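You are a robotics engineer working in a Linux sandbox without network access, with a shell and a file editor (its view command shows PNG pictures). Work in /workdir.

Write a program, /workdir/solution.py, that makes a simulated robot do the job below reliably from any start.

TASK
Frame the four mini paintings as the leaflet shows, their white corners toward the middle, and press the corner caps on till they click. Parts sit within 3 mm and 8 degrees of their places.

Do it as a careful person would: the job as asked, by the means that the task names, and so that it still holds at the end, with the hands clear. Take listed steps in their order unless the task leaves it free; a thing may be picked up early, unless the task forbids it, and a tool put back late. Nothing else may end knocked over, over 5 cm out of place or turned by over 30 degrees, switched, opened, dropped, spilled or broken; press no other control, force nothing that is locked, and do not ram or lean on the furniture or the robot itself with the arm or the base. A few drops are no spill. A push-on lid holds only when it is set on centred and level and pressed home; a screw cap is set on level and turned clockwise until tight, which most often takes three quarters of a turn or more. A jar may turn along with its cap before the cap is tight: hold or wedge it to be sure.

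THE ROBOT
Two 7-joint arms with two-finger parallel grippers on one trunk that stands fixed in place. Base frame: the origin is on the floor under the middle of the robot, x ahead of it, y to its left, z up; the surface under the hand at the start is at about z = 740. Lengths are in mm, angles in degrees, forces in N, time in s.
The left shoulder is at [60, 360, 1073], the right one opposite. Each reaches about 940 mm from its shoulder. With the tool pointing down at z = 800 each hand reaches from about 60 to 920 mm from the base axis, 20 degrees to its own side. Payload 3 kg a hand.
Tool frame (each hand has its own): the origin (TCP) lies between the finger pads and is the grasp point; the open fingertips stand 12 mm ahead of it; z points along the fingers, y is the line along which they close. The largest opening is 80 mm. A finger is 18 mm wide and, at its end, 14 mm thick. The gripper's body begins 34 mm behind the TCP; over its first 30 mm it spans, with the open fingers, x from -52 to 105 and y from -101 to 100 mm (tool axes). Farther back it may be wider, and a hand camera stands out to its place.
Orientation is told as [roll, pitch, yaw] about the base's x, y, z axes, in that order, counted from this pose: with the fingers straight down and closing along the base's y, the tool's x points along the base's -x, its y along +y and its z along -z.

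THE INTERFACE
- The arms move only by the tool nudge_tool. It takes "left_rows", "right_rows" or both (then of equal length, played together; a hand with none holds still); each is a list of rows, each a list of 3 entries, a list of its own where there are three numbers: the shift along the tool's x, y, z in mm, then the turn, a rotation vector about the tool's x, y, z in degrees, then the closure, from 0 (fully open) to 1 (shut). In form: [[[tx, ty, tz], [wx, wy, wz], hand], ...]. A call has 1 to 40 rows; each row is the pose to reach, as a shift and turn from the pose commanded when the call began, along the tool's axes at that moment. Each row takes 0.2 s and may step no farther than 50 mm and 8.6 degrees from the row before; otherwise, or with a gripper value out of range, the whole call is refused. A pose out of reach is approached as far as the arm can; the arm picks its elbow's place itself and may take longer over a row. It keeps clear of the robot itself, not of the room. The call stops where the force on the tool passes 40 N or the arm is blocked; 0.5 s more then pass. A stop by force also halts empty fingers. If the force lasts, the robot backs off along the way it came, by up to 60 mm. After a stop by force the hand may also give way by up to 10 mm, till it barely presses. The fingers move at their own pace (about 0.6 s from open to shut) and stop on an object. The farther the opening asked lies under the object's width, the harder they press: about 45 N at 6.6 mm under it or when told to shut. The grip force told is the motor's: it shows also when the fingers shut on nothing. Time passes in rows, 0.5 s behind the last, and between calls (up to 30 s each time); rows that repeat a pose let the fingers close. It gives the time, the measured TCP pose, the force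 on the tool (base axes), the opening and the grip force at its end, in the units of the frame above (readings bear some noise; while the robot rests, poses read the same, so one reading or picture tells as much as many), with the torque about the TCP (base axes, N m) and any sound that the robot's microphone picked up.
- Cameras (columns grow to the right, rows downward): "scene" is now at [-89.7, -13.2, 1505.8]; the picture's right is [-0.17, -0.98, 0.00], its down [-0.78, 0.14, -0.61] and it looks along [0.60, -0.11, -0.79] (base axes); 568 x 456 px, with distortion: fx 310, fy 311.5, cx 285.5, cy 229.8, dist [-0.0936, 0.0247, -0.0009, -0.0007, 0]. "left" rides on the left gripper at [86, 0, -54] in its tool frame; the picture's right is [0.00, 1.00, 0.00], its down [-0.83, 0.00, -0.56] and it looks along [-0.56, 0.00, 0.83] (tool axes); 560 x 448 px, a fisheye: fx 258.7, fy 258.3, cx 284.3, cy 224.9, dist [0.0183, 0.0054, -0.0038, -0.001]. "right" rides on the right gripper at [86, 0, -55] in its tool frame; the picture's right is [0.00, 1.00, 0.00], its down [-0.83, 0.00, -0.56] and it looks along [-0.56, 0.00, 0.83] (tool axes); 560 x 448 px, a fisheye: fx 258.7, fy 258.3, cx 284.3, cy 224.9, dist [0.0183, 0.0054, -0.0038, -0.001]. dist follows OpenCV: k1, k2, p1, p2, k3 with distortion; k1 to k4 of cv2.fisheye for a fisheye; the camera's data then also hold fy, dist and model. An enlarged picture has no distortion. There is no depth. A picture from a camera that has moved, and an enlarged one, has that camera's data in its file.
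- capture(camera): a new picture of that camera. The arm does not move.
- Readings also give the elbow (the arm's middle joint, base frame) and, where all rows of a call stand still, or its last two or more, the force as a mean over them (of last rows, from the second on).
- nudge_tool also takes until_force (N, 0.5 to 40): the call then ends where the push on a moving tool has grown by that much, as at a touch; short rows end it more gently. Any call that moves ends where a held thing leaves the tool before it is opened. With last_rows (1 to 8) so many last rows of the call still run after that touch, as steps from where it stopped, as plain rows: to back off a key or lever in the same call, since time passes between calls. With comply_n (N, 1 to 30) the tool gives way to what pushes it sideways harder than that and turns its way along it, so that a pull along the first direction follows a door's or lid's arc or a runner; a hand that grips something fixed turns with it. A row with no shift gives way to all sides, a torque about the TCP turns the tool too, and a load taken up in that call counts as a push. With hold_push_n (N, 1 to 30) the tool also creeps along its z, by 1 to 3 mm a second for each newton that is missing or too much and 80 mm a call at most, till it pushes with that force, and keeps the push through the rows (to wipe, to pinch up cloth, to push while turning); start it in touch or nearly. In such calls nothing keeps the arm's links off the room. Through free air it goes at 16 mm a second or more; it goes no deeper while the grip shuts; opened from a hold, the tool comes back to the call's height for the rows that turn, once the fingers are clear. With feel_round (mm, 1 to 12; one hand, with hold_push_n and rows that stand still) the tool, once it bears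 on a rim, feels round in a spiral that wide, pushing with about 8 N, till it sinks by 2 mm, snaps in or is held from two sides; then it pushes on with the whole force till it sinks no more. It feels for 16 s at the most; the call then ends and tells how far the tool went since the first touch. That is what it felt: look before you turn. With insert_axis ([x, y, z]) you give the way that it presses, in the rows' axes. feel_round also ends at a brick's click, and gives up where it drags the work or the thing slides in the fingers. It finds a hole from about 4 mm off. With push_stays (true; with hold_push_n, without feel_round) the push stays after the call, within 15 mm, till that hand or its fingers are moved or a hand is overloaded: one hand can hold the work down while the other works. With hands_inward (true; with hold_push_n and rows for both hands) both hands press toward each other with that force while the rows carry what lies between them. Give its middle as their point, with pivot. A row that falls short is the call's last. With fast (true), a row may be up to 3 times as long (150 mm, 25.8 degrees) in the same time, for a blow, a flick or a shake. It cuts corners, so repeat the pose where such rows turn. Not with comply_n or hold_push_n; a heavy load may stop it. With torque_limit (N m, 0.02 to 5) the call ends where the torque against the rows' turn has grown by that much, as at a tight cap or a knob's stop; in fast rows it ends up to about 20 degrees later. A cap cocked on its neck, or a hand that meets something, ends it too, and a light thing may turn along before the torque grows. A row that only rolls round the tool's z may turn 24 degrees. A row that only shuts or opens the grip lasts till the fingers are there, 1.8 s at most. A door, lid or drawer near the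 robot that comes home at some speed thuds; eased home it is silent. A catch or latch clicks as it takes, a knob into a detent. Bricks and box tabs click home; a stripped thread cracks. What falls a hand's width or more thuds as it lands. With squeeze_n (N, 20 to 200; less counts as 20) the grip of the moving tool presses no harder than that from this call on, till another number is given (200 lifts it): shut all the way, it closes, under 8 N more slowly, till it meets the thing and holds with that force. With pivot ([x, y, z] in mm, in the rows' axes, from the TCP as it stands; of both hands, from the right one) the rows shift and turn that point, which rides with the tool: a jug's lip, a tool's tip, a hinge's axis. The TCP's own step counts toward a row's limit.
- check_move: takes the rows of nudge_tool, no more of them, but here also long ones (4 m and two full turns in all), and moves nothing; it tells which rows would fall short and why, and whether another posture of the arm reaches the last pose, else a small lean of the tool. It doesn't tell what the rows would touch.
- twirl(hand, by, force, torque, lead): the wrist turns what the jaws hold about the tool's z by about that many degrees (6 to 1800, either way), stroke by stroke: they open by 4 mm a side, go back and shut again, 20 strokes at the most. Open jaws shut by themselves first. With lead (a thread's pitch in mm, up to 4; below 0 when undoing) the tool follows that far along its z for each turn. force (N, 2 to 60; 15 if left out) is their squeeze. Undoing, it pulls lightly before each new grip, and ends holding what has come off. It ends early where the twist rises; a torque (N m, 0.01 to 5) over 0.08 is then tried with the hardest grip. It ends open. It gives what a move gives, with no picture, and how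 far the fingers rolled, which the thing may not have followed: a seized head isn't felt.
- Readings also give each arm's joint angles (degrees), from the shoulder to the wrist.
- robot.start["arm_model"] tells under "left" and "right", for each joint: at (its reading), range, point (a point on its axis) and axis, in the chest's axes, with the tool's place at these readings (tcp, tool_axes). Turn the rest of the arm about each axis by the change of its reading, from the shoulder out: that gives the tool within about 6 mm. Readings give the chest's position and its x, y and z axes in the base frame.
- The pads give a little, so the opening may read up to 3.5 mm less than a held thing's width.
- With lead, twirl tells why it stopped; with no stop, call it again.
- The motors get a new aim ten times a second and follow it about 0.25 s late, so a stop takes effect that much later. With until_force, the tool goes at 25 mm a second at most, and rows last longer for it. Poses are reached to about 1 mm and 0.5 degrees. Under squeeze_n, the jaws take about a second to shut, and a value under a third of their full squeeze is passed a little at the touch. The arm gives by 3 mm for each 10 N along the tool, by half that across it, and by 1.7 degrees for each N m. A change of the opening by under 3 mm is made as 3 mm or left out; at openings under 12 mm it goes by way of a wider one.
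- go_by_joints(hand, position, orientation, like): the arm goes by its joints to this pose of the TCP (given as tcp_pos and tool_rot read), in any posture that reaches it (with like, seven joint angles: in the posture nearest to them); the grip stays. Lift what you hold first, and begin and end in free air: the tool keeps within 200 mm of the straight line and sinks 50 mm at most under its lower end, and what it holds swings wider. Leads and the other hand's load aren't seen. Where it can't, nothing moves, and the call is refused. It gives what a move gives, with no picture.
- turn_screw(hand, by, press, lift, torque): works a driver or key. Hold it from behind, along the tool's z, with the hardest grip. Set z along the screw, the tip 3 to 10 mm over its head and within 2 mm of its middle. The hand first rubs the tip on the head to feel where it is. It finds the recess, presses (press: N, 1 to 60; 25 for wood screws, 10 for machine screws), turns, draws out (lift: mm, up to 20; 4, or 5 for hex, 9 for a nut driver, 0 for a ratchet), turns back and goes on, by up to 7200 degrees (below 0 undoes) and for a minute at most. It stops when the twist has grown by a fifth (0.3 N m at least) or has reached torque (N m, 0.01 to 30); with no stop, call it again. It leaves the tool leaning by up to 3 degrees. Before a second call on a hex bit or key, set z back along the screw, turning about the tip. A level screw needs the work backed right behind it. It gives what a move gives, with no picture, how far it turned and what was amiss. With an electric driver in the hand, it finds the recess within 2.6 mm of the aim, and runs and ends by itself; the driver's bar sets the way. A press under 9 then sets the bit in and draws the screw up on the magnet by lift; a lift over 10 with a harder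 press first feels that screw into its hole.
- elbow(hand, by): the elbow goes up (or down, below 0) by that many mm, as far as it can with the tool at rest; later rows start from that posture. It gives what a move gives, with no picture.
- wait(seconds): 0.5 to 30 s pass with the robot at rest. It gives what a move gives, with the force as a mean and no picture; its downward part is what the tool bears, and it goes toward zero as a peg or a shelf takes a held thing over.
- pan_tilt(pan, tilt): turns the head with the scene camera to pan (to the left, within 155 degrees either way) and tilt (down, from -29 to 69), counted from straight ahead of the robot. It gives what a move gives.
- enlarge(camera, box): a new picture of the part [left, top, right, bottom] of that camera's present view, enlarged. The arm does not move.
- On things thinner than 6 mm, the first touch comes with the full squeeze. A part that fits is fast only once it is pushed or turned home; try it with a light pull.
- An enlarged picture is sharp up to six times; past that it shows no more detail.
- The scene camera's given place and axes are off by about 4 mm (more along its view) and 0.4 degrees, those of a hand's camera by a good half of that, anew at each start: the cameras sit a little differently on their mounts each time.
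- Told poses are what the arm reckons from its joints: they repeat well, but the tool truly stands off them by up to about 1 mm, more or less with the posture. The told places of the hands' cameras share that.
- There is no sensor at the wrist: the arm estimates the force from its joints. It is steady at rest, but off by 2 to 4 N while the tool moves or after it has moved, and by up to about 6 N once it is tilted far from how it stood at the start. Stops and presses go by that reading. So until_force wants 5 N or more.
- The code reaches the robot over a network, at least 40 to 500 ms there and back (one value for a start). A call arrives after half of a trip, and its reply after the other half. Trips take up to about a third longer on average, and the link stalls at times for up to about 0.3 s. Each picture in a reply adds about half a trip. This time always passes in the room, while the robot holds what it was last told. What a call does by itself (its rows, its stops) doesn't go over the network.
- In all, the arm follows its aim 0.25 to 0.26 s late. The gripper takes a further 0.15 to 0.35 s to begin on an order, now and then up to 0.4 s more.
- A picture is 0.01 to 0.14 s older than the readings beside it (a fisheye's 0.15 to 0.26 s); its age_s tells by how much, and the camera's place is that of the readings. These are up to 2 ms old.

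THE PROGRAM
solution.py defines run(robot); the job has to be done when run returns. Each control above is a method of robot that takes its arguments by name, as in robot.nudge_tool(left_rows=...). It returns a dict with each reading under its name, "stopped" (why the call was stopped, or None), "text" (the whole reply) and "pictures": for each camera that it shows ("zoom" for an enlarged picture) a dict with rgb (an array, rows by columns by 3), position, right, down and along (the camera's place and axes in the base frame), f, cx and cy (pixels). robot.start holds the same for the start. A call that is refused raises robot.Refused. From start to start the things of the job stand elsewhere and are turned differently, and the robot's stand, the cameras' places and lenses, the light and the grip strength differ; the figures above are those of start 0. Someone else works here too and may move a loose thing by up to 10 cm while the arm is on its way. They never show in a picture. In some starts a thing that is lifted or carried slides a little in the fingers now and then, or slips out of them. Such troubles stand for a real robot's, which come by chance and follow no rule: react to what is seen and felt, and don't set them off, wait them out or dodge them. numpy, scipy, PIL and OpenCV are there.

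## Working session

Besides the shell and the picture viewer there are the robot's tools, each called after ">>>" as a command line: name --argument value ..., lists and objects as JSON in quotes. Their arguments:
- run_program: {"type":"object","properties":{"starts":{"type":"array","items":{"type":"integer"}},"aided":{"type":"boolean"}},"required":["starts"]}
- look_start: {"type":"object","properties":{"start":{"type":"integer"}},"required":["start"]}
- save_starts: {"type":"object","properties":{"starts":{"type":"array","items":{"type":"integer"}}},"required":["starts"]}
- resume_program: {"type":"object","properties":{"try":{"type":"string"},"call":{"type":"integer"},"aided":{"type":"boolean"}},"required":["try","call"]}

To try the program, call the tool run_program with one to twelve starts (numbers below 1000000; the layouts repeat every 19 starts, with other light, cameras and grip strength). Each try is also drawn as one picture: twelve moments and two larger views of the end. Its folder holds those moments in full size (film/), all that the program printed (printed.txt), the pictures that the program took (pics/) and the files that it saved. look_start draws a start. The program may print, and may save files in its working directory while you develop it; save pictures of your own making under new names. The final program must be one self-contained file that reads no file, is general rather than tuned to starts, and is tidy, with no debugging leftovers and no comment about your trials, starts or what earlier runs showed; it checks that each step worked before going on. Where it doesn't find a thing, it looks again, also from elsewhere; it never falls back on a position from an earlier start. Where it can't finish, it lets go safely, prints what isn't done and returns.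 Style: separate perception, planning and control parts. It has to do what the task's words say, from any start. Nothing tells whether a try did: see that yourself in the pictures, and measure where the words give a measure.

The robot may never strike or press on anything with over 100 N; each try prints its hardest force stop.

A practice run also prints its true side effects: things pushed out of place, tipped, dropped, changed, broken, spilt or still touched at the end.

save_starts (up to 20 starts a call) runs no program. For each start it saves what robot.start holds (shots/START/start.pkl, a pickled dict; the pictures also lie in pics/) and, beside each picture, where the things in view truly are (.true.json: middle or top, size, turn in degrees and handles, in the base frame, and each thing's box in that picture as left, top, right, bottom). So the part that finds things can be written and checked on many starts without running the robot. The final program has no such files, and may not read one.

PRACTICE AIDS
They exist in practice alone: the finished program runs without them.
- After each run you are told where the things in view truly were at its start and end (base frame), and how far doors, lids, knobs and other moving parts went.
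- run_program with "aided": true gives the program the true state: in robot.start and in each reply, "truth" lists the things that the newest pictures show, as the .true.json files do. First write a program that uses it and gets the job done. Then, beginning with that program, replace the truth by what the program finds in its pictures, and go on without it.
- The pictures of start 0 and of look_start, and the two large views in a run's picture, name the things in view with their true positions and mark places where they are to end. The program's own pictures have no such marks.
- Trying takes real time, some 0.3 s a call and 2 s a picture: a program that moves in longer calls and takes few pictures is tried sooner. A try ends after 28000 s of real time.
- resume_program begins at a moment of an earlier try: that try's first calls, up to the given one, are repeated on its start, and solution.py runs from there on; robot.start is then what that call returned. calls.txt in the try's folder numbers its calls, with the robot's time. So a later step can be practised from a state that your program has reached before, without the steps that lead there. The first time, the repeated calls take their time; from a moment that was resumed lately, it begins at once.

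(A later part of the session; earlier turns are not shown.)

```bash
cd /workdir; cat src/g_plan.py
```

```text
# ======================================================================================
# Planning: grips, reach, where a part goes next, and the way there
# ======================================================================================

# A hold is a way to have a part between the jaws: the tool's pose in the part's frame (grip) and in the
# room (tool), the part's width there, the opening to come with, and a cost. Costs of about 1 are mild.
HOLD = np.dtype([('grip', float, (4, 4)), ('tool', float, (4, 4)), ('width', float), ('opening', float),
                 ('cost', float)])
# The gap between a finger and the part, the margin round the finger, and the cost of having no more room.
ROOMS = ((10.0, 5.0, 0.0), (6.0, 4.0, 0.15), (3.5, 2.5, 0.5), (1.75, 1.5, 1.2), (1.75, 0.3, 2.0), (1.0, 0.2, 3.5))
CRUISE_HEIGHT = 62.0
DRAG_LENGTH = 28.0
DETOUR_COST = 3.5
QUARTER_TURN_COST = 5.5


def as_holds(entries):
    return np.array(entries, HOLD).view(np.recarray)


def joined(holds):
    return np.concatenate(holds).view(np.recarray)


def box_holds(kind, middle, half, axis):
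    """The holds across one axis of a box within a part."""
    holds, width = [], 2 * half[axis]
    for side, angle in itertools.product((-1, 1), range(0, 360, 10)):
        closing = side * np.eye(3)[axis]
        rotation = axes(rot(closing * angle) @ np.eye(3)[axis - 1], closing)
        across, along = rotation[:, 0], rotation[:, 2]
        spare = max(3.5, np.abs(across) @ half - 9)
        for offset in np.linspace(-spare, spare, 3 if spare < 8 else 5 if spare < 40 else 11):
            entry = np.min((half + offset * across * np.sign(along)) / np.maximum(np.abs(along), 1e-6))
            for depth, cost in ((8, 0.9), (11, 0.1), (14, 0.0)):
                grip = pose(rotation, middle + offset * across + (depth - 12 - entry) * along)
                cost += (np.linalg.norm(middle + offset * across) / (4 + 0.6 * kind.half[0])) ** 2
                holds.append((grip, grip, width, width, cost))
    holds = as_holds(holds)
    return holds[(finger_boxes(width + 0.2).grown((1.5, 0, 0)) + HAND.grown(3)).fit_at(holds.grip, kind.solids)]


def cap_holds():
    """The holds across a cap. They cost the more, the less of its wall lies between the pads."""
    holds, wall = [], np.outer(np.linspace(-6.75, 4.35, 12), EZ)
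    for side, angle, across, along in grid([-1, 1], range(0, 360, 5), range(-6, 7, 3), np.arange(4.75, 11, 1.5)):
        grip = pose(axes(rot(EY * angle) @ EX, side * EY)) @ shift(-across, 0, -along)
        x, _, z = apply(inverse(grip), wall).T
        covered = np.mean((np.abs(x) < 8) & (z < 10))
        if covered > 0.45:
            holds.append((grip, grip, CAP.size[1], CAP.size[1], 2 * (1 - covered) ** 2 + (across / 7) ** 2))
    return as_holds(holds)


@cache
def holds_of(kind):
    """All the holds of a kind of part."""
    if kind is CAP:
        return cap_holds()
    if not kind.slender:
        return joined([box_holds(kind, np.zeros(3), kind.half, axis) for axis in range(3)])
    return joined([box_holds(kind, np.zeros(3), kind.half - LAP_LENGTH * EX, axis) for axis in (1, 2)])


def loose_cap_holds(holds, cap):
    """Holds that start askew or aside of a cap, which the closing jaws then turn or sweep into line."""
    lying, middle = abs(tilt(cap) - 90) < 45, shift(*cap[:3, 3])
    found = []
    for skew, aside in [(s, 0) for s in ((-20, -10, 10, 20) if lying else (-5, 5))] + [(0, a) for a in (-28, -14, 14, 28)]:
        found.append(holds.copy())
        found[-1].tool = middle @ turn(EZ, skew) @ inverse(middle) @ holds.tool @ shift(y=aside)
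        found[-1].opening += lying * abs(skew) / 4 + 2 * abs(aside)
        found[-1].cost += lying * (skew / 15) ** 2 + abs(aside) / 14
    return found


def pitch_of(tools):
    """How far each tool leans about its closing axis; above zero its camera's side is raised."""
    return np.degrees(np.arctan2(tools[..., 2, 0], -tools[..., 2, 2]))


def roll_of(tools):
    """How far each tool's closing axis is off the level."""
    return np.abs(angle_between(tools[..., :3, 1], EZ) - 90)


def in_line(tools, tool, distance=8.0, angle=9.0):
    """Which of the tool poses lie straight over or under another one, and are turned as it is."""
    return ((np.linalg.norm(tools[..., :2, 3] - tool[:2, 3], axis=-1) < distance)
            & (np.sum(tools[..., :3, :3] * tool[:3, :3], axis=(-2, -1)) > 1 + 2 * np.cos(np.radians(angle))))


def leaning_tools(yaws, pitches):
    """Tool poses at the origin, for each yaw and pitch."""
    return poses(rot(np.outer(yaws, EZ))[:, None] @ TOOL_DOWN @ rot(np.outer(pitches, EY)), np.zeros(3))


def room_for(tools, widths, spans, obstacles, rooms=ROOMS):
    """For each tool pose, the cost of the room that the hand has there and the opening that fits it.

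    The jaws have to open wider than span, and to close down to width.
    """
    costs, openings = np.full(len(tools), np.inf), np.zeros(len(tools))
    clear = HAND.fit_at(tools, obstacles)
    for width, span in set(zip(widths, spans)):
        rows = np.nonzero(clear & (widths == width) & (spans == span))[0]
        for gap, margin, cost in rooms[::-1]:
            opening = min(80.0, span + 2 * gap)
            fingers = finger_boxes(width, opening).grown((0.6 * margin, margin, 1.5))
            rows = rows[fingers.fit_at(tools[rows], obstacles)]
            costs[rows], openings[rows] = cost, opening
    rows = np.nonzero(np.isfinite(costs))[0]
    for margin, cost in ((12.0, 0.8), (5.0, 1.2), (2.5, 2.5)):
        rows = rows[~HAND.grown(margin).fit_at(tools[rows], obstacles)]
        costs[rows] += cost
    return costs, openings


def cheapest(costs, finish, chunk, limit=None):
    """The cheapest move that finish(rows) gives. It adds the costs that take long to work out, to a chunk at a time."""
    order = np.argsort(costs)[:np.isfinite(costs).sum()][:limit]
    best = None
    for first in range(0, len(order), chunk):
        if best and best.cost < costs[order[first]] + 0.6:
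            break
        best = better(best, finish(order[first:first + chunk]))
    return best


def better(*moves):
    return min((move for move in moves if move and np.isfinite(move.cost)), key=lambda move: move.cost, default=None)


class Reach:
    """What tool poses cost one arm."""

    def __init__(self, kinematics):
        self.kinematics = kinematics
        self.known, self.failed = {}, []

    def joints(self, tools):
        """Roughly the joint angles for each tool pose; not numbers where it is out of reach."""
        cells = np.rint(np.hstack([tools[:, :3, 3] / 12, tools[:, :3, 1] / 0.08, tools[:, :3, 2] / 0.08]))
        keys = [cell.tobytes() for cell in cells.astype(np.int16)]
        new = {key: tool for key, tool in zip(keys, tools) if key not in self.known}
        if new:
            joints, reached = self.kinematics.solve(list(new.values()))
            self.known.update(zip(new, np.where(reached[:, None], joints, np.nan)))
        return np.array([self.known[key] for key in keys]).reshape(-1, 7)

    def strain(self, tools, wrist):
        """The cost of each tool pose, coming from the last joint's angle wrist."""
        joints = self.joints(tools)
        middle = (self.kinematics.low[6] + self.kinematics.high[6]) / 2
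        limits = ((joints[:, 1], 70, 90), (np.abs(joints[:, 2]), 12, 40), (joints[:, 3], 155, 166),
                  (joints[:, 3], 65, 45), (np.abs(joints[:, 4]), 60, 115), (joints[:, 5], 15, -8),
                  (np.abs(joints[:, 6] - middle), 110, 132))
        costs = sum(np.maximum((angles - easy) / (hard - easy), 0) ** 2 for angles, easy, hard in limits)
        costs += np.abs(joints[:, 6] - wrist) / 300
        for tool in self.failed:
            costs += 3.0 * in_line(tools, tool, 15, 17)
        return np.nan_to_num(costs, nan=np.inf)


@dataclass
class Move:
    """What a hand does with a part: it brings it to target and opens to opening.

    There the part is fitted to its place, or taken over by the other hand, or else set down.
    A part that is dragged is not gripped at all.
    """

    cost: float
    hand: object
    hold: np.record
    target: np.ndarray
    opening: float
    place: np.ndarray = None
    takeover: np.record = None
    dragged: bool = False


class Planner:
    """Chooses poses and paths for the hands from what is known of the scene. It moves nothing."""

    def __init__(self, scene, hands):
        self.scene, self.hands = scene, hands
        self.bases = sum((arm_base_boxes(hand.kinematics.shoulder) for hand in hands), Boxes())

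    def other(self, hand):
        return self.hands[1 - self.hands.index(hand)]

    def obstacles(self, without=None):
        """What a hand at work must keep clear of, also when it is lifted from there."""
        return self.scene.obstacles(without) + self.bases + self.bases.moved(shift(z=-85))

    def holds_on(self, part):
        """The holds on a loose part that a hand has room for, with their openings."""
        spins = part.kind.symmetries[:(len(part.kind.symmetries) + 1) // 2]
        holds = joined([holds_of(part.kind)] * len(spins))
        holds.tool = part.frame @ np.repeat(spins, len(holds) // len(spins), axis=0) @ holds.grip
        pitch, roll = pitch_of(holds.tool), roll_of(holds.tool)
        holds.cost += (pitch / 60) ** 2 + (roll / (6 if part.kind is CAP else 25)) ** 2
        holds = holds[(pitch > -32) & (pitch < 62) & (roll < (8 if part.kind is CAP else 30))]
        if part.kind is CAP and self.scene.overhang(part) > 0:
            holds = joined([holds, *loose_cap_holds(holds, part.frame)])
        costs, holds.opening = room_for(holds.tool, holds.width, holds.opening, self.obstacles(part))
        holds.cost += costs
        return holds[np.isfinite(costs)]

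    def within_reach(self, hand, holds, part):
        """The holds that a hand can get to, with what that costs it."""
        sideways = apply(inverse(self.scene.board), part.frame[:3, 3])[1]
        holds = holds[np.argsort(holds.cost)[:6000]]
        holds.cost += hand.reach.strain(holds.tool, hand.joints[6]) + 0.5 * hand.parked
        holds.cost += np.maximum(-hand.outward * sideways - 250, 0) / 50 + 0.7 * ~in_line(holds.tool, hand.pose)
        return holds[np.isfinite(holds.cost)]

    def first_move(self, part):
        """The best way to bring a loose part nearer to its place, or None."""
        holds = self.holds_on(part)
        choices = [(hand, self.within_reach(hand, holds, part)) for hand in self.hands]
        best = self.best_use(part, choices, part.kind in self.scene.step())
        if part.kind.slender and lies_flat(part.frame) and self.scene.overhang(part) > 0:
            best = better(best, *[self.dragging(hand, part) for hand in self.hands])
        return best

    def dragging(self, hand, part):
        """The best move that draws a rail away from the board's edge, under the tips of the shut fingers."""
        middle = part.frame[:3, 3]
        pull = DRAG_LENGTH * off_board_direction(self.scene.board, part.frame)
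        tools = shift(*middle + EZ * (np.abs(part.frame[2, :3]) @ part.kind.half + 12)) @ leaning_tools(
            heading(part.frame) + np.arange(0, 360, 90), [0])
        holds = self.within_reach(hand, as_holds([(inverse(part.frame) @ tool, tool, 0, 0, 0) for tool in tools]), part)
        obstacles = self.obstacles(part)
        holds = holds[HAND.grown(5).fit_at(holds.tool, obstacles) & HAND.grown(5).fit_at(shift(*pull) @ holds.tool, obstacles)]
        if not len(holds) or part.solids.moved(shift(*pull + EZ)).touching(obstacles).any():
            return None
        hold = holds[np.argmin(holds.cost)]
        cost = hold.cost + DETOUR_COST * (1 + part.detours) + QUARTER_TURN_COST * np.rint(tilt(part.frame) / 90) + 1
        return Move(cost, hand, hold, shift(*pull) @ part.frame, 0.0, dragged=True)

    @staticmethod
    def present_hold(hand):
        return as_holds([(hand.load.grip, hand.pose, hand.load.width, hand.load.width, 0.0)])

    def next_move(self, hand):
        """The best thing to do with the part that a hand holds, or None. A grip that keeps failing is given up."""
        may_fit = hand.load.part.kind in self.scene.step() and hand.load.tries < 3
        return self.best_use(hand.load.part, [(hand, self.present_hold(hand))], may_fit)

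    def putting_away(self, hand):
        return self.setting_down(hand, hand.load.part, self.present_hold(hand))

    def best_use(self, part, choices, may_fit):
        best = better(*[self.fitting(hand, part, holds) for hand, holds in choices if may_fit])
        if best is None or best.cost > DETOUR_COST + 1:
            best = better(best, *[self.setting_down(hand, part, holds) for hand, holds in choices])
            if part.kind.slender:
                best = better(best, *[self.handing_over(hand, part, holds[tilt(holds.grip) < 120])
                                      for hand, holds in choices])
        return best

    def fitting(self, hand, part, holds):
        """The best move straight to a free place."""
        kind, obstacles = part.kind, self.obstacles(part)
        ends = [(place, place @ spin) for place in self.scene.free_places(kind)
                for spin in kind.symmetries[::1 + (kind is CAP)]]
        targets = self.scene.board @ np.array([end for _, end in ends])
        pitch = pitch_of(holds.grip)
        unseen = np.maximum(inverse(holds.grip)[:, 0, 3] + kind.half[0] - 95, 0)
        suitable = ((roll_of(holds.grip) < 6) & (pitch > -27) & (pitch < 33)
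                    & (np.linalg.norm(holds.grip[:, :2, 3], axis=1) < 33))
        costs = np.where(suitable, holds.cost + (pitch / 22) ** 2 + unseen / 30, np.inf)

        def finish(rows):
            i, j = grid(rows, range(len(targets))).astype(int).T
            tools = targets[j] @ holds.grip[i]
            wrists = np.repeat(hand.reach.joints(holds.tool[rows])[:, 6], len(targets))
            totals = costs[i] + hand.reach.strain(tools, np.nan_to_num(wrists))
            totals += np.linalg.norm((tools - holds.tool[i])[:, :3, 3], axis=1) / 1000
            near = np.nonzero(totals < totals.min() + 2)[0]
            if not len(near):
                return None
            widths = holds.width[i[near]]
            room, openings = room_for(tools[near], widths, widths, obstacles, ROOMS[1:5])
            best = np.argmin(totals[near] + 0.3 * room)
            k = near[best]
            return Move(totals[k] + 0.3 * room[best], hand, holds[i[k]], targets[j[k]], openings[best], ends[j[k]][0])

        return cheapest(costs, finish, 30)

    def setting_down(self, hand, part, holds):
        """The best move to a free spot of the board, where the part ends as near upright as the hold allows."""
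        kind, board, obstacles = part.kind, self.scene.board, self.obstacles(part)
        pitches = np.arange(-25, 56, 5)
        leans = leaning_tools([0], pitches)
        attitudes = leans @ inverse(holds.grip)[:, None]
        ups = attitudes[..., 2, :3]
        heights = np.abs(ups) @ kind.half
        lowest = apply_each(leans, (HAND.grown(4) + finger_boxes(0).grown(1.8)).corners())[..., 2].min(1)
        heights = np.maximum(heights, attitudes[..., 2, 3] - lowest)
        rest = kind.half[np.argmax(np.abs(ups), axis=-1)]
        turns_left = np.rint(tilt(attitudes) / 90)
        costs = (holds.cost[:, None] + DETOUR_COST * (1 + part.detours) + (heights - rest) / 2 + (pitches / 60) ** 2
                 + (QUARTER_TURN_COST + DETOUR_COST * part.detours) * turns_left)
        aslant = np.abs(ups).max(-1) < np.cos(np.radians(np.where(turns_left > 0, 17, 27)))
        costs[(heights > rest + 8) | (rest > 26) | aslant] = np.inf
        spots = board @ poses(rot(np.outer(np.arange(0, 360, 30), EZ))[:, None],
                              grid(np.arange(-140, 121, 26), np.arange(-320, 321, 32), [0]))
        awkward = np.linalg.norm(spots[:, :2, 3] - part.frame[:2, 3], axis=1) / 600
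        for arm in self.hands:
            distance = np.linalg.norm(spots[:, :2, 3] - arm.kinematics.shoulder[:2], axis=1)
            awkward += np.minimum(np.maximum(np.abs(distance - 550) - 130, 0) / 100, 1.0)

        def finish(rows):
            i, j = np.unravel_index(rows[0], costs.shape)
            resting = pose(attitudes[i, j, :3, :3], heights[i, j] * EZ)
            patch = Boxes(shift(z=21), (*(np.abs(resting[:2, :3]) @ kind.half + 22), 20))
            on_board = off_board(apply_each(inverse(board) @ spots, patch.grown(-12).corners())).max((1, 2)) < 0
            free = np.nonzero(on_board)[0][patch.fit_at(spots[on_board], obstacles)]
            cramped = awkward[free] + 0.8 * ~patch.grown((20, 20, 0)).fit_at(spots[free], obstacles)
            if turns_left[i, j]:
                cramped += 2.0 * ~patch.grown((105, 15, 0)).fit_at(spots[free], obstacles)
            free, cramped = free[np.argsort(cramped)[:240]], np.sort(cramped)[:240]
            tools = spots[free] @ resting @ holds.grip[i]
            widths = np.full(len(free), holds.width[i])
            room, openings = room_for(tools, widths, widths, obstacles, ROOMS[1:3])
            wrist = np.nan_to_num(hand.reach.joints(holds.tool[[i]])[0, 6])
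            totals = costs[i, j] + cramped + room + hand.reach.strain(tools, wrist)
            if not len(free):
                return None
            k = np.argmin(totals)
            return Move(totals[k], hand, holds[i], spots[free[k]] @ resting, openings[k])

        return cheapest(costs.ravel(), finish, 1, 16)

    def handing_over(self, hand, part, holds):
        """The best move that lets the other hand take a rail over from a quarter turn round it."""
        taker, obstacles = self.other(hand), self.obstacles(part)
        square = holds_of(part.kind)[np.abs(holds_of(part.kind).grip[:, 0, 2]) < 0.05]
        square.opening = square.width + 24
        square.cost += (QUARTER_TURN_COST * np.rint(2 - tilt(square.grip) / 90)
                        + DETOUR_COST * (np.abs(square.grip[:, 0, 3]) > 33))
        middle = (hand.kinematics.shoulder + taker.kinematics.shoulder) / 2
        meetings = poses(rot(np.outer(np.arange(0, 360, 20), EZ))[:, None],
                         grid([400, 480, 560], [-70, 0, 70], [170, 270]) + (*middle[:2], self.scene.board[2, 3]))

        def finish(rows):
            hold = holds[rows[0]]
            giver = (HAND + finger_boxes(hold.width, hold.width + 24)).grown(5).moved(hold.grip)
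            options = square[np.abs(square.grip[:, :3, 2] @ hold.grip[:3, 2]) < 0.2]
            body = HAND + finger_boxes(18, 48)
            options = options[body.fit_at(options.grip, giver) & body.fit_at(options.grip @ shift(z=-40), giver)]
            moves = []
            for option in options[np.argsort(options.cost)[:6]]:
                targets = meetings @ pose(swing(hold.grip[:3, 2] + option.grip[:3, 2], -EZ))
                targets = targets[(targets @ hold.grip)[:, 1, 2] * hand.outward < -0.45]
                totals = hold.cost + option.cost + DETOUR_COST + np.zeros(len(targets))
                for arm, tools in ((hand, targets @ hold.grip), (taker, targets @ option.grip)):
                    totals += arm.reach.strain(tools, arm.joints[6])
                    totals[~HAND.grown(30).fit_at(tools, obstacles)] = np.inf
                if len(targets):
                    moves.append(Move(totals.min(), hand, hold, targets[np.argmin(totals)], hold.width + 24,
                                      takeover=option))
            return better(*moves)

        far_out = np.maximum(1 - np.abs(holds.grip[:, 0, 3]) / (0.6 * part.kind.half[0]), 0)
        return cheapest(np.where(np.abs(holds.grip[:, 0, 2]) < 0.4, holds.cost + 6 * far_out, np.inf), finish, 1, 30)

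    def view(self, hand, point, distance):
        """The cost and the tool pose of a view of a point from above and from that distance."""
        pitches, offsets = np.array([0, 15, 30]), distance * grid([-0.25, 0, 0.25], [-0.25, 0, 0.25], [0])
        tools = leaning_tools(np.arange(0, 360, 20), pitches)
        sighted = apply(hand.mount, distance * EZ)
        tools = poses(tools[:, None, :3, :3], (point - tools[:, :3, :3] @ sighted)[:, None] + offsets)
        costs = (hand.reach.strain(tools, hand.joints[6]) + np.abs(pitch_of(tools) - 15) / 50
                 + np.resize(2 * np.linalg.norm(offsets, axis=1) / distance, len(tools)))
        costs[~(HAND + finger_boxes(80)).grown(15).fit_at(tools, self.obstacles())] = np.inf
        return costs.min(), tools[np.argmin(costs)]

    def parking(self, hand):
        """Tool poses off to the hand's own side, the best first."""
        spot = apply(self.scene.board, (-40, 510 * hand.outward, 320))
        spot[0] = np.clip(spot[0], 450, 560)
        tools = pose(None, spot) @ leaning_tools(np.arange(0, 360, 30), [0])
        middle = (hand.kinematics.low[6] + hand.kinematics.high[6]) / 2
        return tools[np.argsort(hand.reach.strain(tools, (2 * hand.joints[6] + middle) / 3))[:3]]

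    def routes(self, hand, goal):
        """Paths on which a hand and its load get to a pose without touching anything, the plainest first."""
        other = self.other(hand)
        obstacles = self.scene.obstacles() + self.bases + other.body().moved(other.pose)
        body = hand.body()
        joints = hand.kinematics.solve(goal)[0][0]
        shares = np.linspace(0, 1, 3 + int(np.abs(joints - hand.joints).max() / 20))
        plain = hand.kinematics.forward(hand.joints + shares[:, None] * (joints - hand.joints))[0]
        plain[0], plain[-1] = hand.aim, goal
        under = plain[:, 2, 3] - apply_each(plain, body.corners())[..., 2].min(1)
        plain[:, 2, 3] = np.maximum(hand.aim[2, 3] + shares * (goal - hand.aim)[2, 3],
                                    self.scene.board[2, 3] + CRUISE_HEIGHT + under)
        distance, angle = apart(hand.aim, goal)
        paths = [[goal]] if distance < 70 and angle < 30 else []
        for detour in ((0, 0, 0), (0, 0, 50), (-80, 0, 30), (80, 0, 30), (-160, 0, 60), (0, 100 * hand.outward, 90)):
            paths.append([plain[0], *(shift(*detour) @ plain[1:-1]), plain[-1], goal])
        for margin in (12, 1):
            for path in paths:
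                steps = np.array(dense([hand.aim, *path], 20))
                ends = np.minimum(*[np.linalg.norm(steps[:, :2, 3] - end[:2, 3], axis=1) for end in (hand.aim, goal)])
                if body.grown(margin).fit_at(steps[ends > 30], obstacles).all() and HAND.fit_at(steps, obstacles).all():
                    yield path
```

```bash
cd /workdir; cat src/i_job.py
```

```text
# ======================================================================================
# Control: the job
# ======================================================================================

class Unfinished(Exception):
    """The job cannot go on."""


class Job:
    SURVEY_POINTS = ((-110, 150), (70, 150), (70, 380), (-110, 380))
    LOOK_HEIGHTS = (70, 28, 28, 28)
    MOST_STEPS = 220

    def __init__(self, robot):
        self.robot = robot
        self.hands = [Hand(robot, side) for side in ('left', 'right')]
        self.scene = Scene(find_board_roughly(Picture(robot.start['pictures']['scene']))[0])
        self.planner = Planner(self.scene, self.hands)
        self.survey_distances = iter((300, 250, 340, 280, 230, 320))

    # ---------------------------------------------------------------------------------- moving about

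    def travel(self, hand, goal, *then):
        """Bring a hand to a pose, if it can also go on from there through the poses in then."""
        other = self.planner.other(hand)
        if not other.parked and not other.load:
            self.park(other)
        if not self.follow_route(hand, goal, *then):
            hand.reach.failed.append(goal)
            raise Setback('no way there')

    def follow_route(self, hand, goal, *then):
        for path in itertools.islice(self.planner.routes(hand, goal), 4):
            if hand.can_follow([*path, *then]):
                hand.go(*path)
                hand.raise_elbow()
                return True
        return False

    def park(self, hand):
        if not any(self.follow_route(hand, goal) for goal in self.planner.parking(hand)):
            raise Setback('no way to the side')
        hand.parked = True

    def rise(self, hand, height):
        """Lift a hand straight up, slowly at first."""
        start = hand.aim
        hand.go(*[raised(start, step) for step in (3, 8, 16) if step < height], raised(start, height), pace=25)

    def recover(self):
        """After a setback, find out what the hands still hold and bring them clear of the table."""
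        for hand in self.hands:
            if hand.parked:
                continue
            hand.play([hand.aim])
            if hand.load and not hand.holds_load():
                self.scene.parts.remove(hand.load.part)
                hand.load = None
            lowest = apply(hand.aim, hand.body().corners())[:, 2].min() - self.scene.board[2, 3]
            if lowest < CRUISE_HEIGHT - 10:
                hand.play(dense([hand.aim, raised(hand.aim, CRUISE_HEIGHT - lowest)], 10))

    # ---------------------------------------------------------------------------------- looking

    def view(self, hand, point, distance):
        """Bring a hand's camera to look at a point."""
        for _ in range(3):
            cost, tool = self.planner.view(hand, point, distance)
            try:
                if np.isfinite(cost):
                    return self.travel(hand, tool)
            except Setback:
                self.recover()
        raise Setback('no view')

    def best_viewer(self, point, distance):
        return min(self.hands, key=lambda hand: self.planner.view(hand, point, distance)[0] + hand.parked)

    def look_round(self, hand, distance):
        """Pictures of a hand's half of the table. The first ones also serve to calibrate its camera."""
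        taken, hand.opening = [], 80.0
        for x, y in self.SURVEY_POINTS:
            try:
                self.view(hand, apply(self.scene.board, (x, y * hand.outward, 0)), distance)
            except Setback:
                continue
            if len(hand.pad_pictures) < 4:
                hand.calibrate()
            taken.append((hand.look(), hand.mount))
        for picture, mount in taken:
            picture.frame = picture.frame @ inverse(mount) @ hand.mount
        return [picture for picture, _ in taken]

    def survey(self, distance):
        """Look over the table with both hands, and find the board, the leaflet and all loose parts anew."""
        scene = self.scene
        pictures = {hand: self.look_round(hand, distance) for hand in self.hands}
        views = [picture for hand in self.hands for picture in pictures[hand]]
        scene.parts = [part for part in scene.parts if part.place is not None]
        board = register(views, scene.board, scene.lying()) if views else scene.board
        if support(BOARD, board, views, scene.lying())[0] < 0.3:
            return self.overview()
        scene.move_board(board)
        for hand in self.hands:
            if pictures[hand]:
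                hand.grey = np.median([board_grey(picture, board) for picture in pictures[hand]], axis=0)
            for picture in pictures[hand]:
                picture.grey = hand.grey
        leaflet = find_leaflet(views, board)
        if leaflet is not None:
            scene.leaflet = leaflet_boxes().moved(inverse(board) @ leaflet)
        scene.parts += find_parts(views, scene, scene.spots())

    def overview(self):
        """Look for the board with the head's camera, with the hands out of its way."""
        self.withdraw()
        found = []
        for pan in (-20, 20, 0):
            self.robot.pan_tilt(pan=pan, tilt=52)
            found.append(find_board_roughly(Picture(self.robot.capture(camera='scene')['pictures']['scene'])))
        self.scene.move_board(max(found, key=lambda entry: entry[1])[0])

    def anchor(self, picture):
        """Make the scene agree with where a picture shows the board."""
        board = fit(BOARD, self.scene.board, [picture], (1.5, 1.5, 1.5, 0.01, 0.01, 0.2), (4, 2.5, 1.2), self.scene.lying())
        if support(BOARD, board, [picture], self.scene.lying())[0] > 0.3:
            self.scene.move_board(board)

    def search_near(self, hand, point):
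        """Look for the missing parts round a point, first from where the hand is and then from higher up."""
        pictures, missing = [], len(self.scene.missing())
        for distance in (None, 240):
            if distance:
                self.view(hand, point, distance)
            pictures.append(hand.look())
            self.anchor(pictures[-1])
            found = find_parts(pictures, self.scene, self.scene.spots(point))
            self.scene.parts += [part for part in found if distance or part.score > 0.35]
            if len(self.scene.missing()) < missing:
                break

    def inspect(self, hand, part, pictures):
        """Take a close picture of a loose part, add it to the pictures, and settle the part's pose by them."""
        pictures.append(hand.look(part.kind.box.grown(14).moved(part.frame).corners()))
        seen = examine(part, pictures, self.scene.board, self.scene.screens(part))
        if seen.score < CLEAR_SCORE:
            self.scene.refute(part)
            self.recover()
            self.search_near(hand, part.frame[:3, 3])
            raise Setback('the part is not where it was')
        part.frame = seen.frame

    # ---------------------------------------------------------------------------------- taking a part

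    def choose(self, parts):
        """The loose part to deal with next: one that lies well, near the hand at work."""
        def trouble(part):
            distance = min(np.linalg.norm(part.frame[:2, 3] - hand.pose[:2, 3]) + 400 * hand.parked for hand in self.hands)
            off = self.scene.overhang(part) > -5
            return 2 * part.setbacks + (off or tilt(part.frame) > 5) - (part.detours > 0) + distance / 1000

        return min(parts, key=trouble)

    def fetch(self, part):
        """Go to a loose part, looking at it on the way down, and take it."""
        move, hand, pictures = self.planner.first_move(part), None, []
        if move is None:
            hand = self.best_viewer(part.frame[:3, 3], 150)
            self.view(hand, part.frame[:3, 3], 150)
            self.anchor(hand.look())
            self.inspect(hand, part, pictures)
            move = self.planner.first_move(part)
        for height in self.LOOK_HEIGHTS:
            if move is None:
                break
            move.hand.opening = move.hold.opening
            self.travel(move.hand, raised(move.hold.tool, height), move.hold.tool)
            if move.hand is not hand:
                hand, pictures = move.hand, []
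                self.anchor(hand.look())
            self.inspect(hand, part, pictures)
            move = self.planner.first_move(part)
            if move and move.hand is hand and height < 40 and in_line(move.hold.tool, hand.pose):
                return self.drag(move, part) if move.dragged else self.take(hand, part, move.hold)
        raise Setback('no good hold')

    def take(self, hand, part, hold):
        hand.opening = hold.opening
        hand.align(raised(hold.tool, 24))
        if hand.lower(hold.tool, 8) < 2.5:
            miss = (inverse(hold.tool) @ hand.pose)[:3, 3] * (1, 0, 1)
            if hand.grip(Load(part, hold.grip @ shift(*miss), hold.width)):
                return self.rise(hand, 30)
            hand.set_opening(hold.opening)
        hand.reach.failed.append(hold.tool)
        raise Setback('the jaws did not get the part')

    def drag(self, move, part):
        """Draw a part over the table under the tips of the shut fingers."""
        hand, pull = move.hand, (move.target - part.frame)[:3, 3]
        hand.align(raised(move.hold.tool, 10))
        if abs(hand.lower(raised(move.hold.tool, -5), 6) - 5) > 4:
            raise Setback('the fingers did not come down on the part')
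        hand.rub(np.outer([0, 0, *np.linspace(0, 1, 12), 1], pull), 8)
        part.frame = move.target
        part.detours += 1
        self.rise(hand, 45)

    # ---------------------------------------------------------------------------------- bringing it somewhere

    def deliver(self, hand):
        """Make one move with the part that a hand holds."""
        move = self.planner.next_move(hand)
        if move is None:
            raise Unfinished(f'there is nowhere to put a {hand.load.part.kind.name}')
        if move.place is not None:
            self.fit_in(move)
        elif move.takeover is not None:
            self.hand_over(move)
        else:
            self.set_down(move)

    def check_grip(self, hand, pictures):
        load = hand.load
        grip, score = measure_grip(load.part.kind, hand.pose, load.grip, pictures)
        if score > 0.3:
            load.grip, load.part.frame = grip, hand.pose @ inverse(grip)

    def set_down(self, move):
        hand, part = move.hand, move.hand.load.part
        tool = move.target @ hand.load.grip
        self.travel(hand, raised(tool, 22), tool)
        if hand.lower(raised(tool, -1), 6) > 6:
            hand.reach.failed.append(tool)
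            raise Setback('the spot is not free')
        hand.release(move.opening)
        part.frame = at_rest(part.kind, part.frame, self.scene.board)
        part.detours += 1
        self.rise(hand, 45)

    def hand_over(self, move):
        giver, taker, load = move.hand, self.planner.other(move.hand), move.hand.load
        kind, hold = load.part.kind, move.takeover
        self.travel(giver, move.target @ load.grip)
        taker.opening = hold.opening
        tool = load.part.frame @ hold.grip
        self.travel(taker, tool @ shift(z=-60), tool)
        screens = (HAND + finger_boxes(giver.gap)).moved(giver.pose)
        frame = fit(kind.shape, load.part.frame, [taker.look()], (3, 3, 3, 2, 2, 2), (6, 4, 2, 1), screens)
        tool = frame @ hold.grip
        taker.align(tool @ shift(z=-25))
        taker.lower(tool, 8)
        if apart(taker.pose, tool)[0] > 3 or not taker.grip(Load(load.part, hold.grip, hold.width)):
            load.part.held = True
            taker.set_opening(hold.opening)
            taker.go(taker.aim @ shift(z=-60), pace=15)
            taker.reach.failed.append(tool)
            raise Setback('the other hand did not get the part')
        giver.release(move.opening)
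        load.part.held = True
        giver.go(giver.aim @ shift(z=-15), giver.aim @ shift(z=-70), pace=20)
        self.park(giver)

    def sight_place(self, hand, end):
        """Measure the held part and the board in the same pictures. Returns where the part has to go."""
        kind, scene = hand.load.part.kind, self.scene
        if kind.slender:
            focus = apply(hand.pose, grid([0, 95], [-25, 25], [0, 40]))
        else:
            focus = (kind.box.grown(6).moved(hand.load.part.frame) + kind.box.grown(10).moved(scene.board @ end)).corners()
        pictures = [hand.look(), hand.look(focus)]
        self.check_grip(hand, pictures)
        occluders = scene.lying().grown(0.5) + hand.load.part.solids.grown(1)
        scene.move_board(fit(BOARD, scene.board, pictures, (2, 2, 2, 0.01, 0.01, 0.3), (4, 2.5, 1.2), occluders))
        board = fit(BOARD, scene.board, pictures, (1, 1, 1, 0.3, 0.3, 0.2), (2, 1.2, 1), occluders)
        if kind is CAP:
            tip = board @ shift(*end[:2, 3], POST_TOP)
            post, score = find_post(tip, pictures[1:], hand.load.part.solids)
            board = post @ inverse(tip) @ board if score > 0.45 else board
        return board @ end

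    def fit_in(self, move):
        """Set the held part on its place, let go, and see that it sits there."""
        hand, load = move.hand, move.hand.load
        part, kind = load.part, load.part.kind
        end, planned = inverse(self.scene.board) @ move.target, move.target @ load.grip
        self.travel(hand, raised(planned, kind.lead + 14), planned)
        load.tries += 1
        target = self.sight_place(hand, end)
        tool = target @ load.grip
        if not in_line(tool, planned, 6, 6) or abs(tool - planned)[2, 3] > 5:
            return
        hand.align(raised(tool, kind.lead + 3))
        hand.clicks = 0
        if not (self.sink_rail(hand, tool) if kind.slender else self.sink(hand, tool, 5.5 if kind is CAP else 3.0)):
            self.rise(hand, (raised(tool, kind.lead + 14) - hand.pose)[2, 3])
            return
        clicked = kind is CAP and self.press_cap(hand)
        hand.release(move.opening)
        self.rise(hand, 60)
        self.confirm(hand, part, move.place, target, clicked)

    def sink(self, hand, tool, slack, beyond=4.0):
        """Lower the held part over its pins, feeling for them if need be. Returns whether it got to within slack."""
        if hand.lower(raised(tool, -beyond), 7) - beyond < slack:
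            return True
        hand.feel_round(3)
        if (hand.pose - tool)[2, 3] < slack:
            return True
        return hand.lower(raised(hand.aim, (tool - hand.aim)[2, 3] - beyond), 7) - beyond < slack

    def sink_rail(self, hand, tool):
        """Thread a rail on its posts, and lean it outward on them before it goes down, so that the laps clear each other."""
        outward = unit((tool @ inverse(hand.load.grip) - self.scene.board)[:3, 3] * (1, 1, 0))
        if not self.sink(hand, raised(tool, 14.5), 3.0, 0.0):
            return False
        hand.lean(outward)
        if hand.lower(raised(hand.aim, (tool - hand.aim)[2, 3] - 4), 8) - 4 > 3:
            along = np.cross(EZ, outward)
            hand.rub([outward + step * along for step in (0, 1.2, 2.4, 2.4, 0, -2.4, -2.4, 0, 2.4, 2.4, 0, -2.4, -2.4, 0, 0, 0)], 12)
        return (hand.pose - tool)[2, 3] < 3

    def press_cap(self, hand):
        """Push the held cap down until it clicks."""
        for force in (20, 28):
            if not hand.clicks:
                hand.lower(raised(hand.aim, -14), force)
        return hand.clicks > 0

    def confirm(self, hand, part, place, target, clicked):
        """See whether a part that was let go sits on its place, pressing it home if it stands proud."""
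        kind = part.kind
        for pressed in (False, True):
            pictures = [hand.look(kind.box.grown(10).moved(target).corners())] + [hand.look() for _ in range(kind.slender)]
            seen = find_seated(kind, target, pictures, self.scene.screens(part))
            corners = (apply(seen.frame, kind.box.corners()) - apply(target, kind.box.corners()))
            proud, aside = corners[:, 2].max(), np.linalg.norm((seen.frame - target)[:2, 3])
            if seen.score > 0.3 and aside < 2.5 and proud < 2.8 and (kind is not CAP or clicked or proud < 1.5):
                part.frame, part.place = self.scene.board @ place, place
                return
            if pressed or seen.score < 0.3 or aside > 2.5:
                break
            clicked = self.press_home(hand, seen) or clicked
        part.frame = seen.frame
        raise Setback('the part does not sit on its place')

    def press_home(self, hand, part):
        """Press on the highest part of a part's top with the shut fingers. Returns whether it clicked."""
        start, kind = hand.aim, part.kind
        tops = apply(part.frame, grid([-0.5, 0.5] if kind.slender else [0], [0], [1]) * kind.half)
        tool = pose(swing(start[:3, 2], -EZ) @ start[:3, :3], tops[np.argmax(tops[:, 2])] + 12 * EZ)
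        hand.opening, hand.clicks = 0.0, 0
        hand.go(raised(tool, 40))
        hand.align(raised(tool, 8))
        hand.lower(raised(tool, -kind.lead - 10), 30 if kind is CAP else 15)
        hand.go(raised(tool, 40), start)
        return hand.clicks > 0

    # ---------------------------------------------------------------------------------- the whole

    def advance(self):
        """Take the next step: bring a held part somewhere, fetch a loose one, or look for one."""
        holder = next((hand for hand in self.hands if hand.load), None)
        if holder:
            self.deliver(holder)
        elif self.scene.due():
            part = self.choose(self.scene.due())
            if part.setbacks > 12:
                raise Unfinished(f'a {part.kind.name} cannot be taken')
            part.setbacks += 1
            self.fetch(part)
            part.setbacks -= 1
        else:
            distance = next(self.survey_distances, None)
            if distance is None:
                raise Unfinished('a part cannot be found')
            self.survey(distance)

    def assemble(self):
        for _ in range(self.MOST_STEPS):
            if not self.scene.step():
                return
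            try:
                self.advance()
            except Setback:
                self.recover()
        raise Unfinished('too many tries failed')

    def let_go(self, hand):
        """Put down whatever a hand still holds: on a free spot or, failing that, right below it."""
        for _ in range(3):
            move = hand.load and self.planner.putting_away(hand)
            try:
                if move:
                    self.set_down(move)
            except Setback:
                self.recover()
        if hand.load:
            hand.play(dense([hand.aim, raised(hand.aim, self.scene.board[2, 3] - 20 - hand.aim[2, 3])], 10)[:40], until_force=6)
            hand.release(hand.gap + 10)
            self.recover()

    def withdraw(self):
        """Bring both hands off to the sides, as far as they can get there."""
        for hand in self.hands * 2:
            try:
                if not hand.parked:
                    self.park(hand)
            except Setback:
                self.recover()

    def do(self):
        try:
            self.assemble()
        except Unfinished as reason:
            for hand in self.hands:
                self.let_go(hand)
            left = [f'{len(self.scene.free_places(kind))} x {kind.name}' for kind in KINDS if self.scene.free_places(kind)]
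            print(f'Not finished: {reason}. Not fitted: {", ".join(left)}.')
        self.withdraw()


def run(robot):
    Job(robot).do()
```

```bash
cd /workdir; cat src/e_kit.py src/h_control.py
```

```text
# ======================================================================================
# The kit and its leaflet. The board's frame lies on top of the work board, under the
# middle of the back panel, with x toward the panel's hanger.
# ======================================================================================

BOARD_THICKNESS = 18.0
BOARD_SPAN = np.array([[-175.0, 145.0], [-360.0, 360.0]])
PANEL_TOP, PEG_TOP, POST_TOP = 9.0, 21.0, 41.0
LAP_LENGTH = 18.5
LEAFLET_LEAN = 20.5
QUARTERS = ((1, 1), (1, -1), (-1, 1), (-1, -1))
PINS = [(s * x, t * y, top) for s, t in QUARTERS for x, y, top in ((84, 104, POST_TOP), (34, 30, PEG_TOP), (34, 58, PEG_TOP))]
ACROSS = turn(EZ, -90)


def board_shape():
    """The work board with the back panel in its jig."""
    shape = Shape()
    for s in (-1, 1):
        shape.line((s * 93.9, -70 if s < 0 else 20, PANEL_TOP), (s * 93.9, 70, PANEL_TOP), EZ, step=6)
        shape.line((BOARD_SPAN[0, (s + 1) // 2], -355, 0), (BOARD_SPAN[0, (s + 1) // 2], 355, 0), EZ, step=12)
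        shape.line((-170, s * 360, 0), (140, s * 360, 0), EZ, step=12)
    for s, t in QUARTERS:
        shape.line((s * 93.9, t * 75, PANEL_TOP), (s * 93.9, t * 110, PANEL_TOP), EZ, step=5)
        shape.line((s * 90, t * 114, PANEL_TOP), (0, t * 114, PANEL_TOP), EZ, step=6)
        shape.line((s * 101.7, t * 76, 7.4), (s * 101.7, t * 120, 7.4), EZ, step=5)
        shape.line((s * 94, t * 121.7, 7.4), (0, t * 121.7, 7.4), EZ, step=6)
    for x, y, top in PINS:
        shape.lathe(x, y, 3.0, np.arange(PANEL_TOP + 1.5, top - 1.5, 2.5))
        shape.circle((x, y, top - 1.2), 3.0, 1, rim=True)
    return shape


def post_tip_shape():
    """What shows of a corner post above the rails, from the middle of its top."""
    shape = Shape()
    shape.lathe(0, 0, 3.0, np.linspace(-6.5, -2, 8))
    shape.circle((0, 0, -1.2), 3.0, 1, rim=True, count=20)
    shape.circle((0, 0, 0), 1.8, 1, count=14)
    return shape


def board_boxes(sunk=0.0):
    """The work board and the back panel in its jig, with their tops lower by sunk, and the pins."""
    return Boxes.spanning((*BOARD_SPAN.ravel(), -BOARD_THICKNESS, -sunk), (-102, 102, -122, 122, -5, PANEL_TOP - sunk),
                          (94, 118, -15, 15, -5, PANEL_TOP - sunk),
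                          *[(x - 3, x + 3, y - 3, y + 3, PANEL_TOP, top) for x, y, top in PINS])


def spacer_shape():
    span = (-26, 26, -16, 16, -10, 10)
    shape = Shape(Boxes.spanning(span))
    shape.box(span, step=2.5)
    for s, t in QUARTERS:
        shape.hole((s * 14, 0, t * 10), 3.5, t)
    return shape


def painting_shape():
    span = (-35, 35, -25, 25, -8, 8)
    shape = Shape(Boxes.spanning(span))
    shape.box(span, step=2.5)
    return shape


def rail_shape(length, laps):
    """A rail whose half laps are at its top (laps = 1) or its bottom (laps = -1)."""
    end, shoulder = length / 2, length / 2 - LAP_LENGTH
    whole, short = (-end, end, -9, 9, *sorted((0, 12 * laps))), (-shoulder, shoulder, -9, 9, *sorted((0, -12 * laps)))
    shape = Shape(Boxes.spanning(whole, short, (-shoulder, shoulder, -9, 9, -2, 2)))
    shape.box(whole, step=4, weight=0.6, skip=[(2, int(laps < 0))])
    shape.box(short, step=4, weight=0.6, skip=[(2, int(laps > 0))])
    for s, t in QUARTERS:
        shape.line((s * shoulder, t * 9, 0), (s * end, t * 9, 0), -laps * EZ, t * EY)
        shape.line((s * end, t * 9, 0), (s * end, 0, 0), -laps * EZ, s * EX)
        shape.hole((s * (end - 9), 0, 6 * (laps + t)), 3.8, t)
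    return shape


def cap_shape():
    shape = Shape()
    shape.circle((0, 0, -6.75), 7.5, -1, rim=True, count=28)
    shape.circle((0, 0, 4.35), 7.5, 1, rim=True, count=28)
    shape.hole((0, 0, -6.75), 3.3, -1)
    shape.lathe(0, 0, 7.5, np.linspace(-5.8, 3.4, 7))
    radii = np.linspace(0.8, 6.8, 9)
    shape.lathe(0, 0, radii, np.sqrt(12.9 ** 2 - radii ** 2) - 6.15, np.degrees(np.arccos(radii / 12.9)))
    return shape


@dataclass(eq=False)
class Kind:
    """A kind of part. Its frame lies in its middle, with x along it and z up in the finished frame."""

    name: str
    tint: str
    size: tuple
    shape: Shape
    places: list
    lead: float
    symmetries: tuple = (np.eye(4), turn(EZ, 180))
    white_corner: tuple = None

    def __post_init__(self):
        self.half = np.array(self.size) / 2
        self.box = Boxes(np.eye(4), self.half)
        self.solids = self.shape.solids if len(self.shape.solids) else self.box
        self.slender = self.size[0] > 100


def painting(colour, quarter):
    place = shift(34 * quarter[0], 44 * quarter[1], PANEL_TOP + 16) @ ACROSS
    return Kind(f'{colour} painting', colour, (70, 50, 16), painting_shape(), [place], 12.0, (np.eye(4),),
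                (29 * quarter[1], -19 * quarter[0], 8))


BOARD, POST_TIP = board_shape(), post_tip_shape()
SPACER = Kind('spacer', 'pale wood', (52, 32, 20), spacer_shape(),
              [shift(34 * s, 44 * t, PANEL_TOP + 10) @ ACROSS for s, t in QUARTERS], PEG_TOP - PANEL_TOP)
PAINTINGS = [painting(*entry) for entry in zip(('teal', 'pink', 'gold', 'blue'), QUARTERS)]
LONG_RAIL = Kind('long rail', 'dark wood', (226, 18, 24), rail_shape(226, -1),
                 [shift(84 * s, 0, PANEL_TOP + 12) @ ACROSS for s in (1, -1)], POST_TOP - PANEL_TOP)
SHORT_RAIL = Kind('short rail', 'dark wood', (186, 18, 24), rail_shape(186, 1),
                  [shift(0, 104 * s, PANEL_TOP + 12) for s in (1, -1)], POST_TOP - PANEL_TOP - 12)
CAP = Kind('cap', 'gold', (15, 15, 13.5), cap_shape(),
           [shift(84 * s, 104 * t, PANEL_TOP + 24 + 6.75) for s, t in QUARTERS], POST_TOP - PANEL_TOP - 24,
           tuple(turn(EZ, angle) for angle in range(0, 360, 15)))
STEPS = ([SPACER], PAINTINGS, [LONG_RAIL], [SHORT_RAIL], [CAP])
KINDS = [kind for step in STEPS for kind in step]


@dataclass(eq=False)
class Part:
    """A part that has been seen. place is set once it sits in the picture frame."""

    kind: Kind
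    frame: np.ndarray
    score: float = 0.0
    place: np.ndarray = None
    held: bool = False
    detours: int = 0
    setbacks: int = 0

    @property
    def solids(self):
        return self.kind.solids.moved(self.frame)


def solids_of(parts):
    return sum((part.solids for part in parts), Boxes())


def leaflet_shape():
    """The lower and side edges of the leaflet's face, from the middle of the lower one."""
    shape, lean = Shape(), rot(EY * LEAFLET_LEAN)
    shape.line(-205 * EY, 205 * EY, -lean[:, 0], step=8)
    for s in (-1, 1):
        shape.line(s * 210 * EY, s * 210 * EY + 120 * lean[:, 2], -lean[:, 0], step=8)
    return shape


def leaflet_boxes():
    """The leaflet's tent, from the middle of its lower front edge."""
    face = Boxes.spanning((0, 30, -212, 212, 0, 285)).moved(turn(EY, LEAFLET_LEAN))
    return face + Boxes.spanning((96, 195, -212, 212, 0, 265), (40, 96, -212, 212, 0, 110))


def pads_shape():
    """The edges of the wide open fingers' dark pads, in the tool's frame."""
    shape = Shape()
    for s in (-1, 1):
        shape.line((8.75, s * 49.2, -4.8), (8.75, s * 49.2, 7), EX, step=0.7)
        shape.line((7.75, s * 48.2, -5.8), (-7.75, s * 48.2, -5.8), -EZ, step=0.7)
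        shape.line((8.75, s * 41, 9.27), (8.75, s * 47.5, 9.27), EX, step=0.35)
        shape.line((-8.75, s * 41, -5.8), (-8.75, s * 47.5, -5.8), -EZ, step=0.35)
    return shape


# ======================================================================================
# Control: the hands
# ======================================================================================

class Setback(Exception):
    """A step went otherwise than planned. The job then looks again and tries anew."""


@dataclass
class Load:
    """A part between the jaws, with the tool's pose in the part's frame."""

    part: Part
    grip: np.ndarray
    width: float
    tries: int = 0


class Hand:
    """One arm with its gripper and its camera. pose is where the tool is, aim where it was last told to be."""

    def __init__(self, robot, side):
        self.robot, self.side = robot, side
        self.outward = 1 if side == 'left' else -1
        self.kinematics = Kinematics(robot.start, side)
        self.reach = Reach(self.kinematics)
        self.load, self.parked, self.opening, self.clicks = None, False, 80.0, 0
        self.read(robot.start)
        self.aim = self.pose
        self.lens = robot.start['pictures'][side]
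        self.mount = self.told_mount = inverse(self.pose) @ told_frame(self.lens)
        self.grey, self.pad_pictures = np.full(3, 100.0), []

    def read(self, reply):
        angles = Rotation.from_euler('xyz', reply[f'{self.side}_tool_rot'], degrees=True)
        self.pose = pose(angles.as_matrix() @ TOOL_DOWN, reply[f'{self.side}_tcp_pos'])
        self.gap = reply[f'{self.side}_finger_gap']
        self.joints = np.array(reply[f'{self.side}_joint angles'])
        self.clicks += any(line.startswith('heard') and ('snap' in line or 'click' in line)
                           for line in reply['text'].splitlines())
        if self.load:
            self.load.part.frame = self.pose @ inverse(self.load.grip)

    def body(self):
        """The hand and its load, in the tool's frame."""
        if self.load:
            return HAND + finger_boxes(self.gap) + self.load.part.kind.box.moved(inverse(self.load.grip))
        return HAND + finger_boxes(*sorted((self.gap, self.opening)))

    def holds_load(self):
        return -4 < self.gap - self.load.width < 2.5

    def rows(self, path):
        rows, before = [], np.zeros(3)
        for step in inverse(self.aim) @ np.array(path):
            short = rotvec(step)
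            before = min(short, short - 360 * unit(short), key=lambda vector: np.linalg.norm(vector - before))
            rows.append([step[:3, 3].tolist(), before.tolist(), 1 - self.opening / 80])
        return {f'{self.side}_rows': rows}

    def can_follow(self, path):
        try:
            return 'every row is in reach' in self.robot.check_move(**self.rows(path))['text']
        except self.robot.Refused:
            return False

    def play(self, path, **options):
        """One call of nudge_tool. Returns why it was stopped, or None."""
        reply = self.robot.nudge_tool(**self.rows(path), **options)
        self.read(reply)
        distance, angle = apart(self.pose, path[-1])
        arrived = not reply['stopped'] and 'hold_push_n' not in options and distance < 1.2 and angle < 1
        self.aim = mixed(path[-1], self.pose, 0.4) if arrived else self.pose
        self.parked = False
        return reply['stopped']

    def go(self, *path, pace=45.0):
        """Go through the poses of a free path."""
        steps = dense([self.aim, *path], pace) + [path[-1]]
        while steps:
            stopped = self.play(steps[:32])
            distance, angle = apart(self.pose, steps[:32][-1])
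            if stopped or distance > 4 or angle > 3:
                self.reach.failed.append(path[-1])
                raise Setback(stopped or 'the arm fell short')
            steps = steps[32:]

    def align(self, goal):
        """Go to a pose nearby as exactly as the arm can, and let the fingers get to their opening."""
        for _ in range(3):
            self.go(goal, pace=15)
            if max(apart(self.pose, goal)) < 0.4 and (self.load or abs(self.gap - self.opening) < 1):
                break

    def lower(self, goal, force):
        """Go slowly toward a pose until the hand meets that force. Returns how far it stays above the pose."""
        stopped = self.play(dense([self.aim, goal], 4.0)[:40], until_force=force)
        if stopped and self.load and not self.holds_load():
            raise Setback(stopped)
        return self.pose[2, 3] - goal[2, 3]

    def lean(self, way):
        """Go a few millimetres sideways, until the load meets something."""
        self.play(dense([self.aim, shift(*3.5 * way) @ self.aim], 0.7), until_force=6)

    def rub(self, offsets, force):
        """Go through level offsets from here while bearing down with a force."""
        self.play([shift(*offset) @ self.aim for offset in offsets], hold_push_n=force)

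    def feel_round(self, radius):
        """Bear down on what the load rests on and circle until it sinks."""
        self.play([self.aim] * 3, hold_push_n=10, feel_round=radius, insert_axis=(-self.aim[2, :3]).tolist())

    def set_opening(self, opening, **options):
        self.opening = float(np.clip(opening, 0, 80))
        self.play([self.aim], **options)

    def grip(self, load):
        """Shut the jaws on a part. Returns whether they came to rest at its width."""
        self.set_opening(0, squeeze_n=45 if load.part.kind.slender else 30)
        if self.gap > load.width + 0.5:
            self.set_opening(0)
        self.load = load
        load.part.held = self.holds_load()
        if not load.part.held:
            self.load = None
        return load.part.held

    def release(self, opening):
        self.load.part.held, self.load = False, None
        for _ in range(3):
            self.set_opening(opening)
            if self.gap > opening - 1.2:
                break

    def raise_elbow(self):
        """Lift the elbow again if it has swung out to the side."""
        if abs(self.joints[2]) > 35:
            self.read(self.robot.elbow(hand=self.side, by=200))

    def enlarged(self, points):
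        whole = Picture(self.lens, self.pose @ self.mount)
        pixels = whole.project(points)[0]
        middle, half = (pixels.min(0) + pixels.max(0)) / 2, np.clip(np.ptp(pixels, axis=0).max() / 2, 40, 150)
        low = np.clip(middle - half, 0, whole.size - 2 * half)
        return self.robot.enlarge(camera=self.side, box=[int(v) for v in (*low, *(low + 2 * half))])['pictures']['zoom']

    def look(self, points=None):
        """A picture from the hand's camera, enlarged to the given points if there are any."""
        shot = self.robot.capture(camera=self.side)['pictures'][self.side] if points is None else self.enlarged(points)
        blinds = (finger_boxes(self.gap).grown(0.5) + PALM).moved(self.pose)
        return Picture(shot, self.pose @ self.mount, blinds, self.grey)

    def calibrate(self):
        """Work out where the camera truly sits, from how it has seen the wide open fingers, now and before."""
        for side in (-1, 1):
            pad = Boxes.spanning((-12, 12, *sorted((side * 34, side * 56)), -9, 15)).moved(self.pose)
            self.pad_pictures.append(Picture(self.enlarged(pad.corners()), self.told_mount))
        seen = fit(pads_shape(), np.eye(4), self.pad_pictures, (3, 3, 3, 0.02, 0.02, 0.02), (6, 4, 2, 1, 0.5))
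        self.mount = inverse(seen) @ self.told_mount
```

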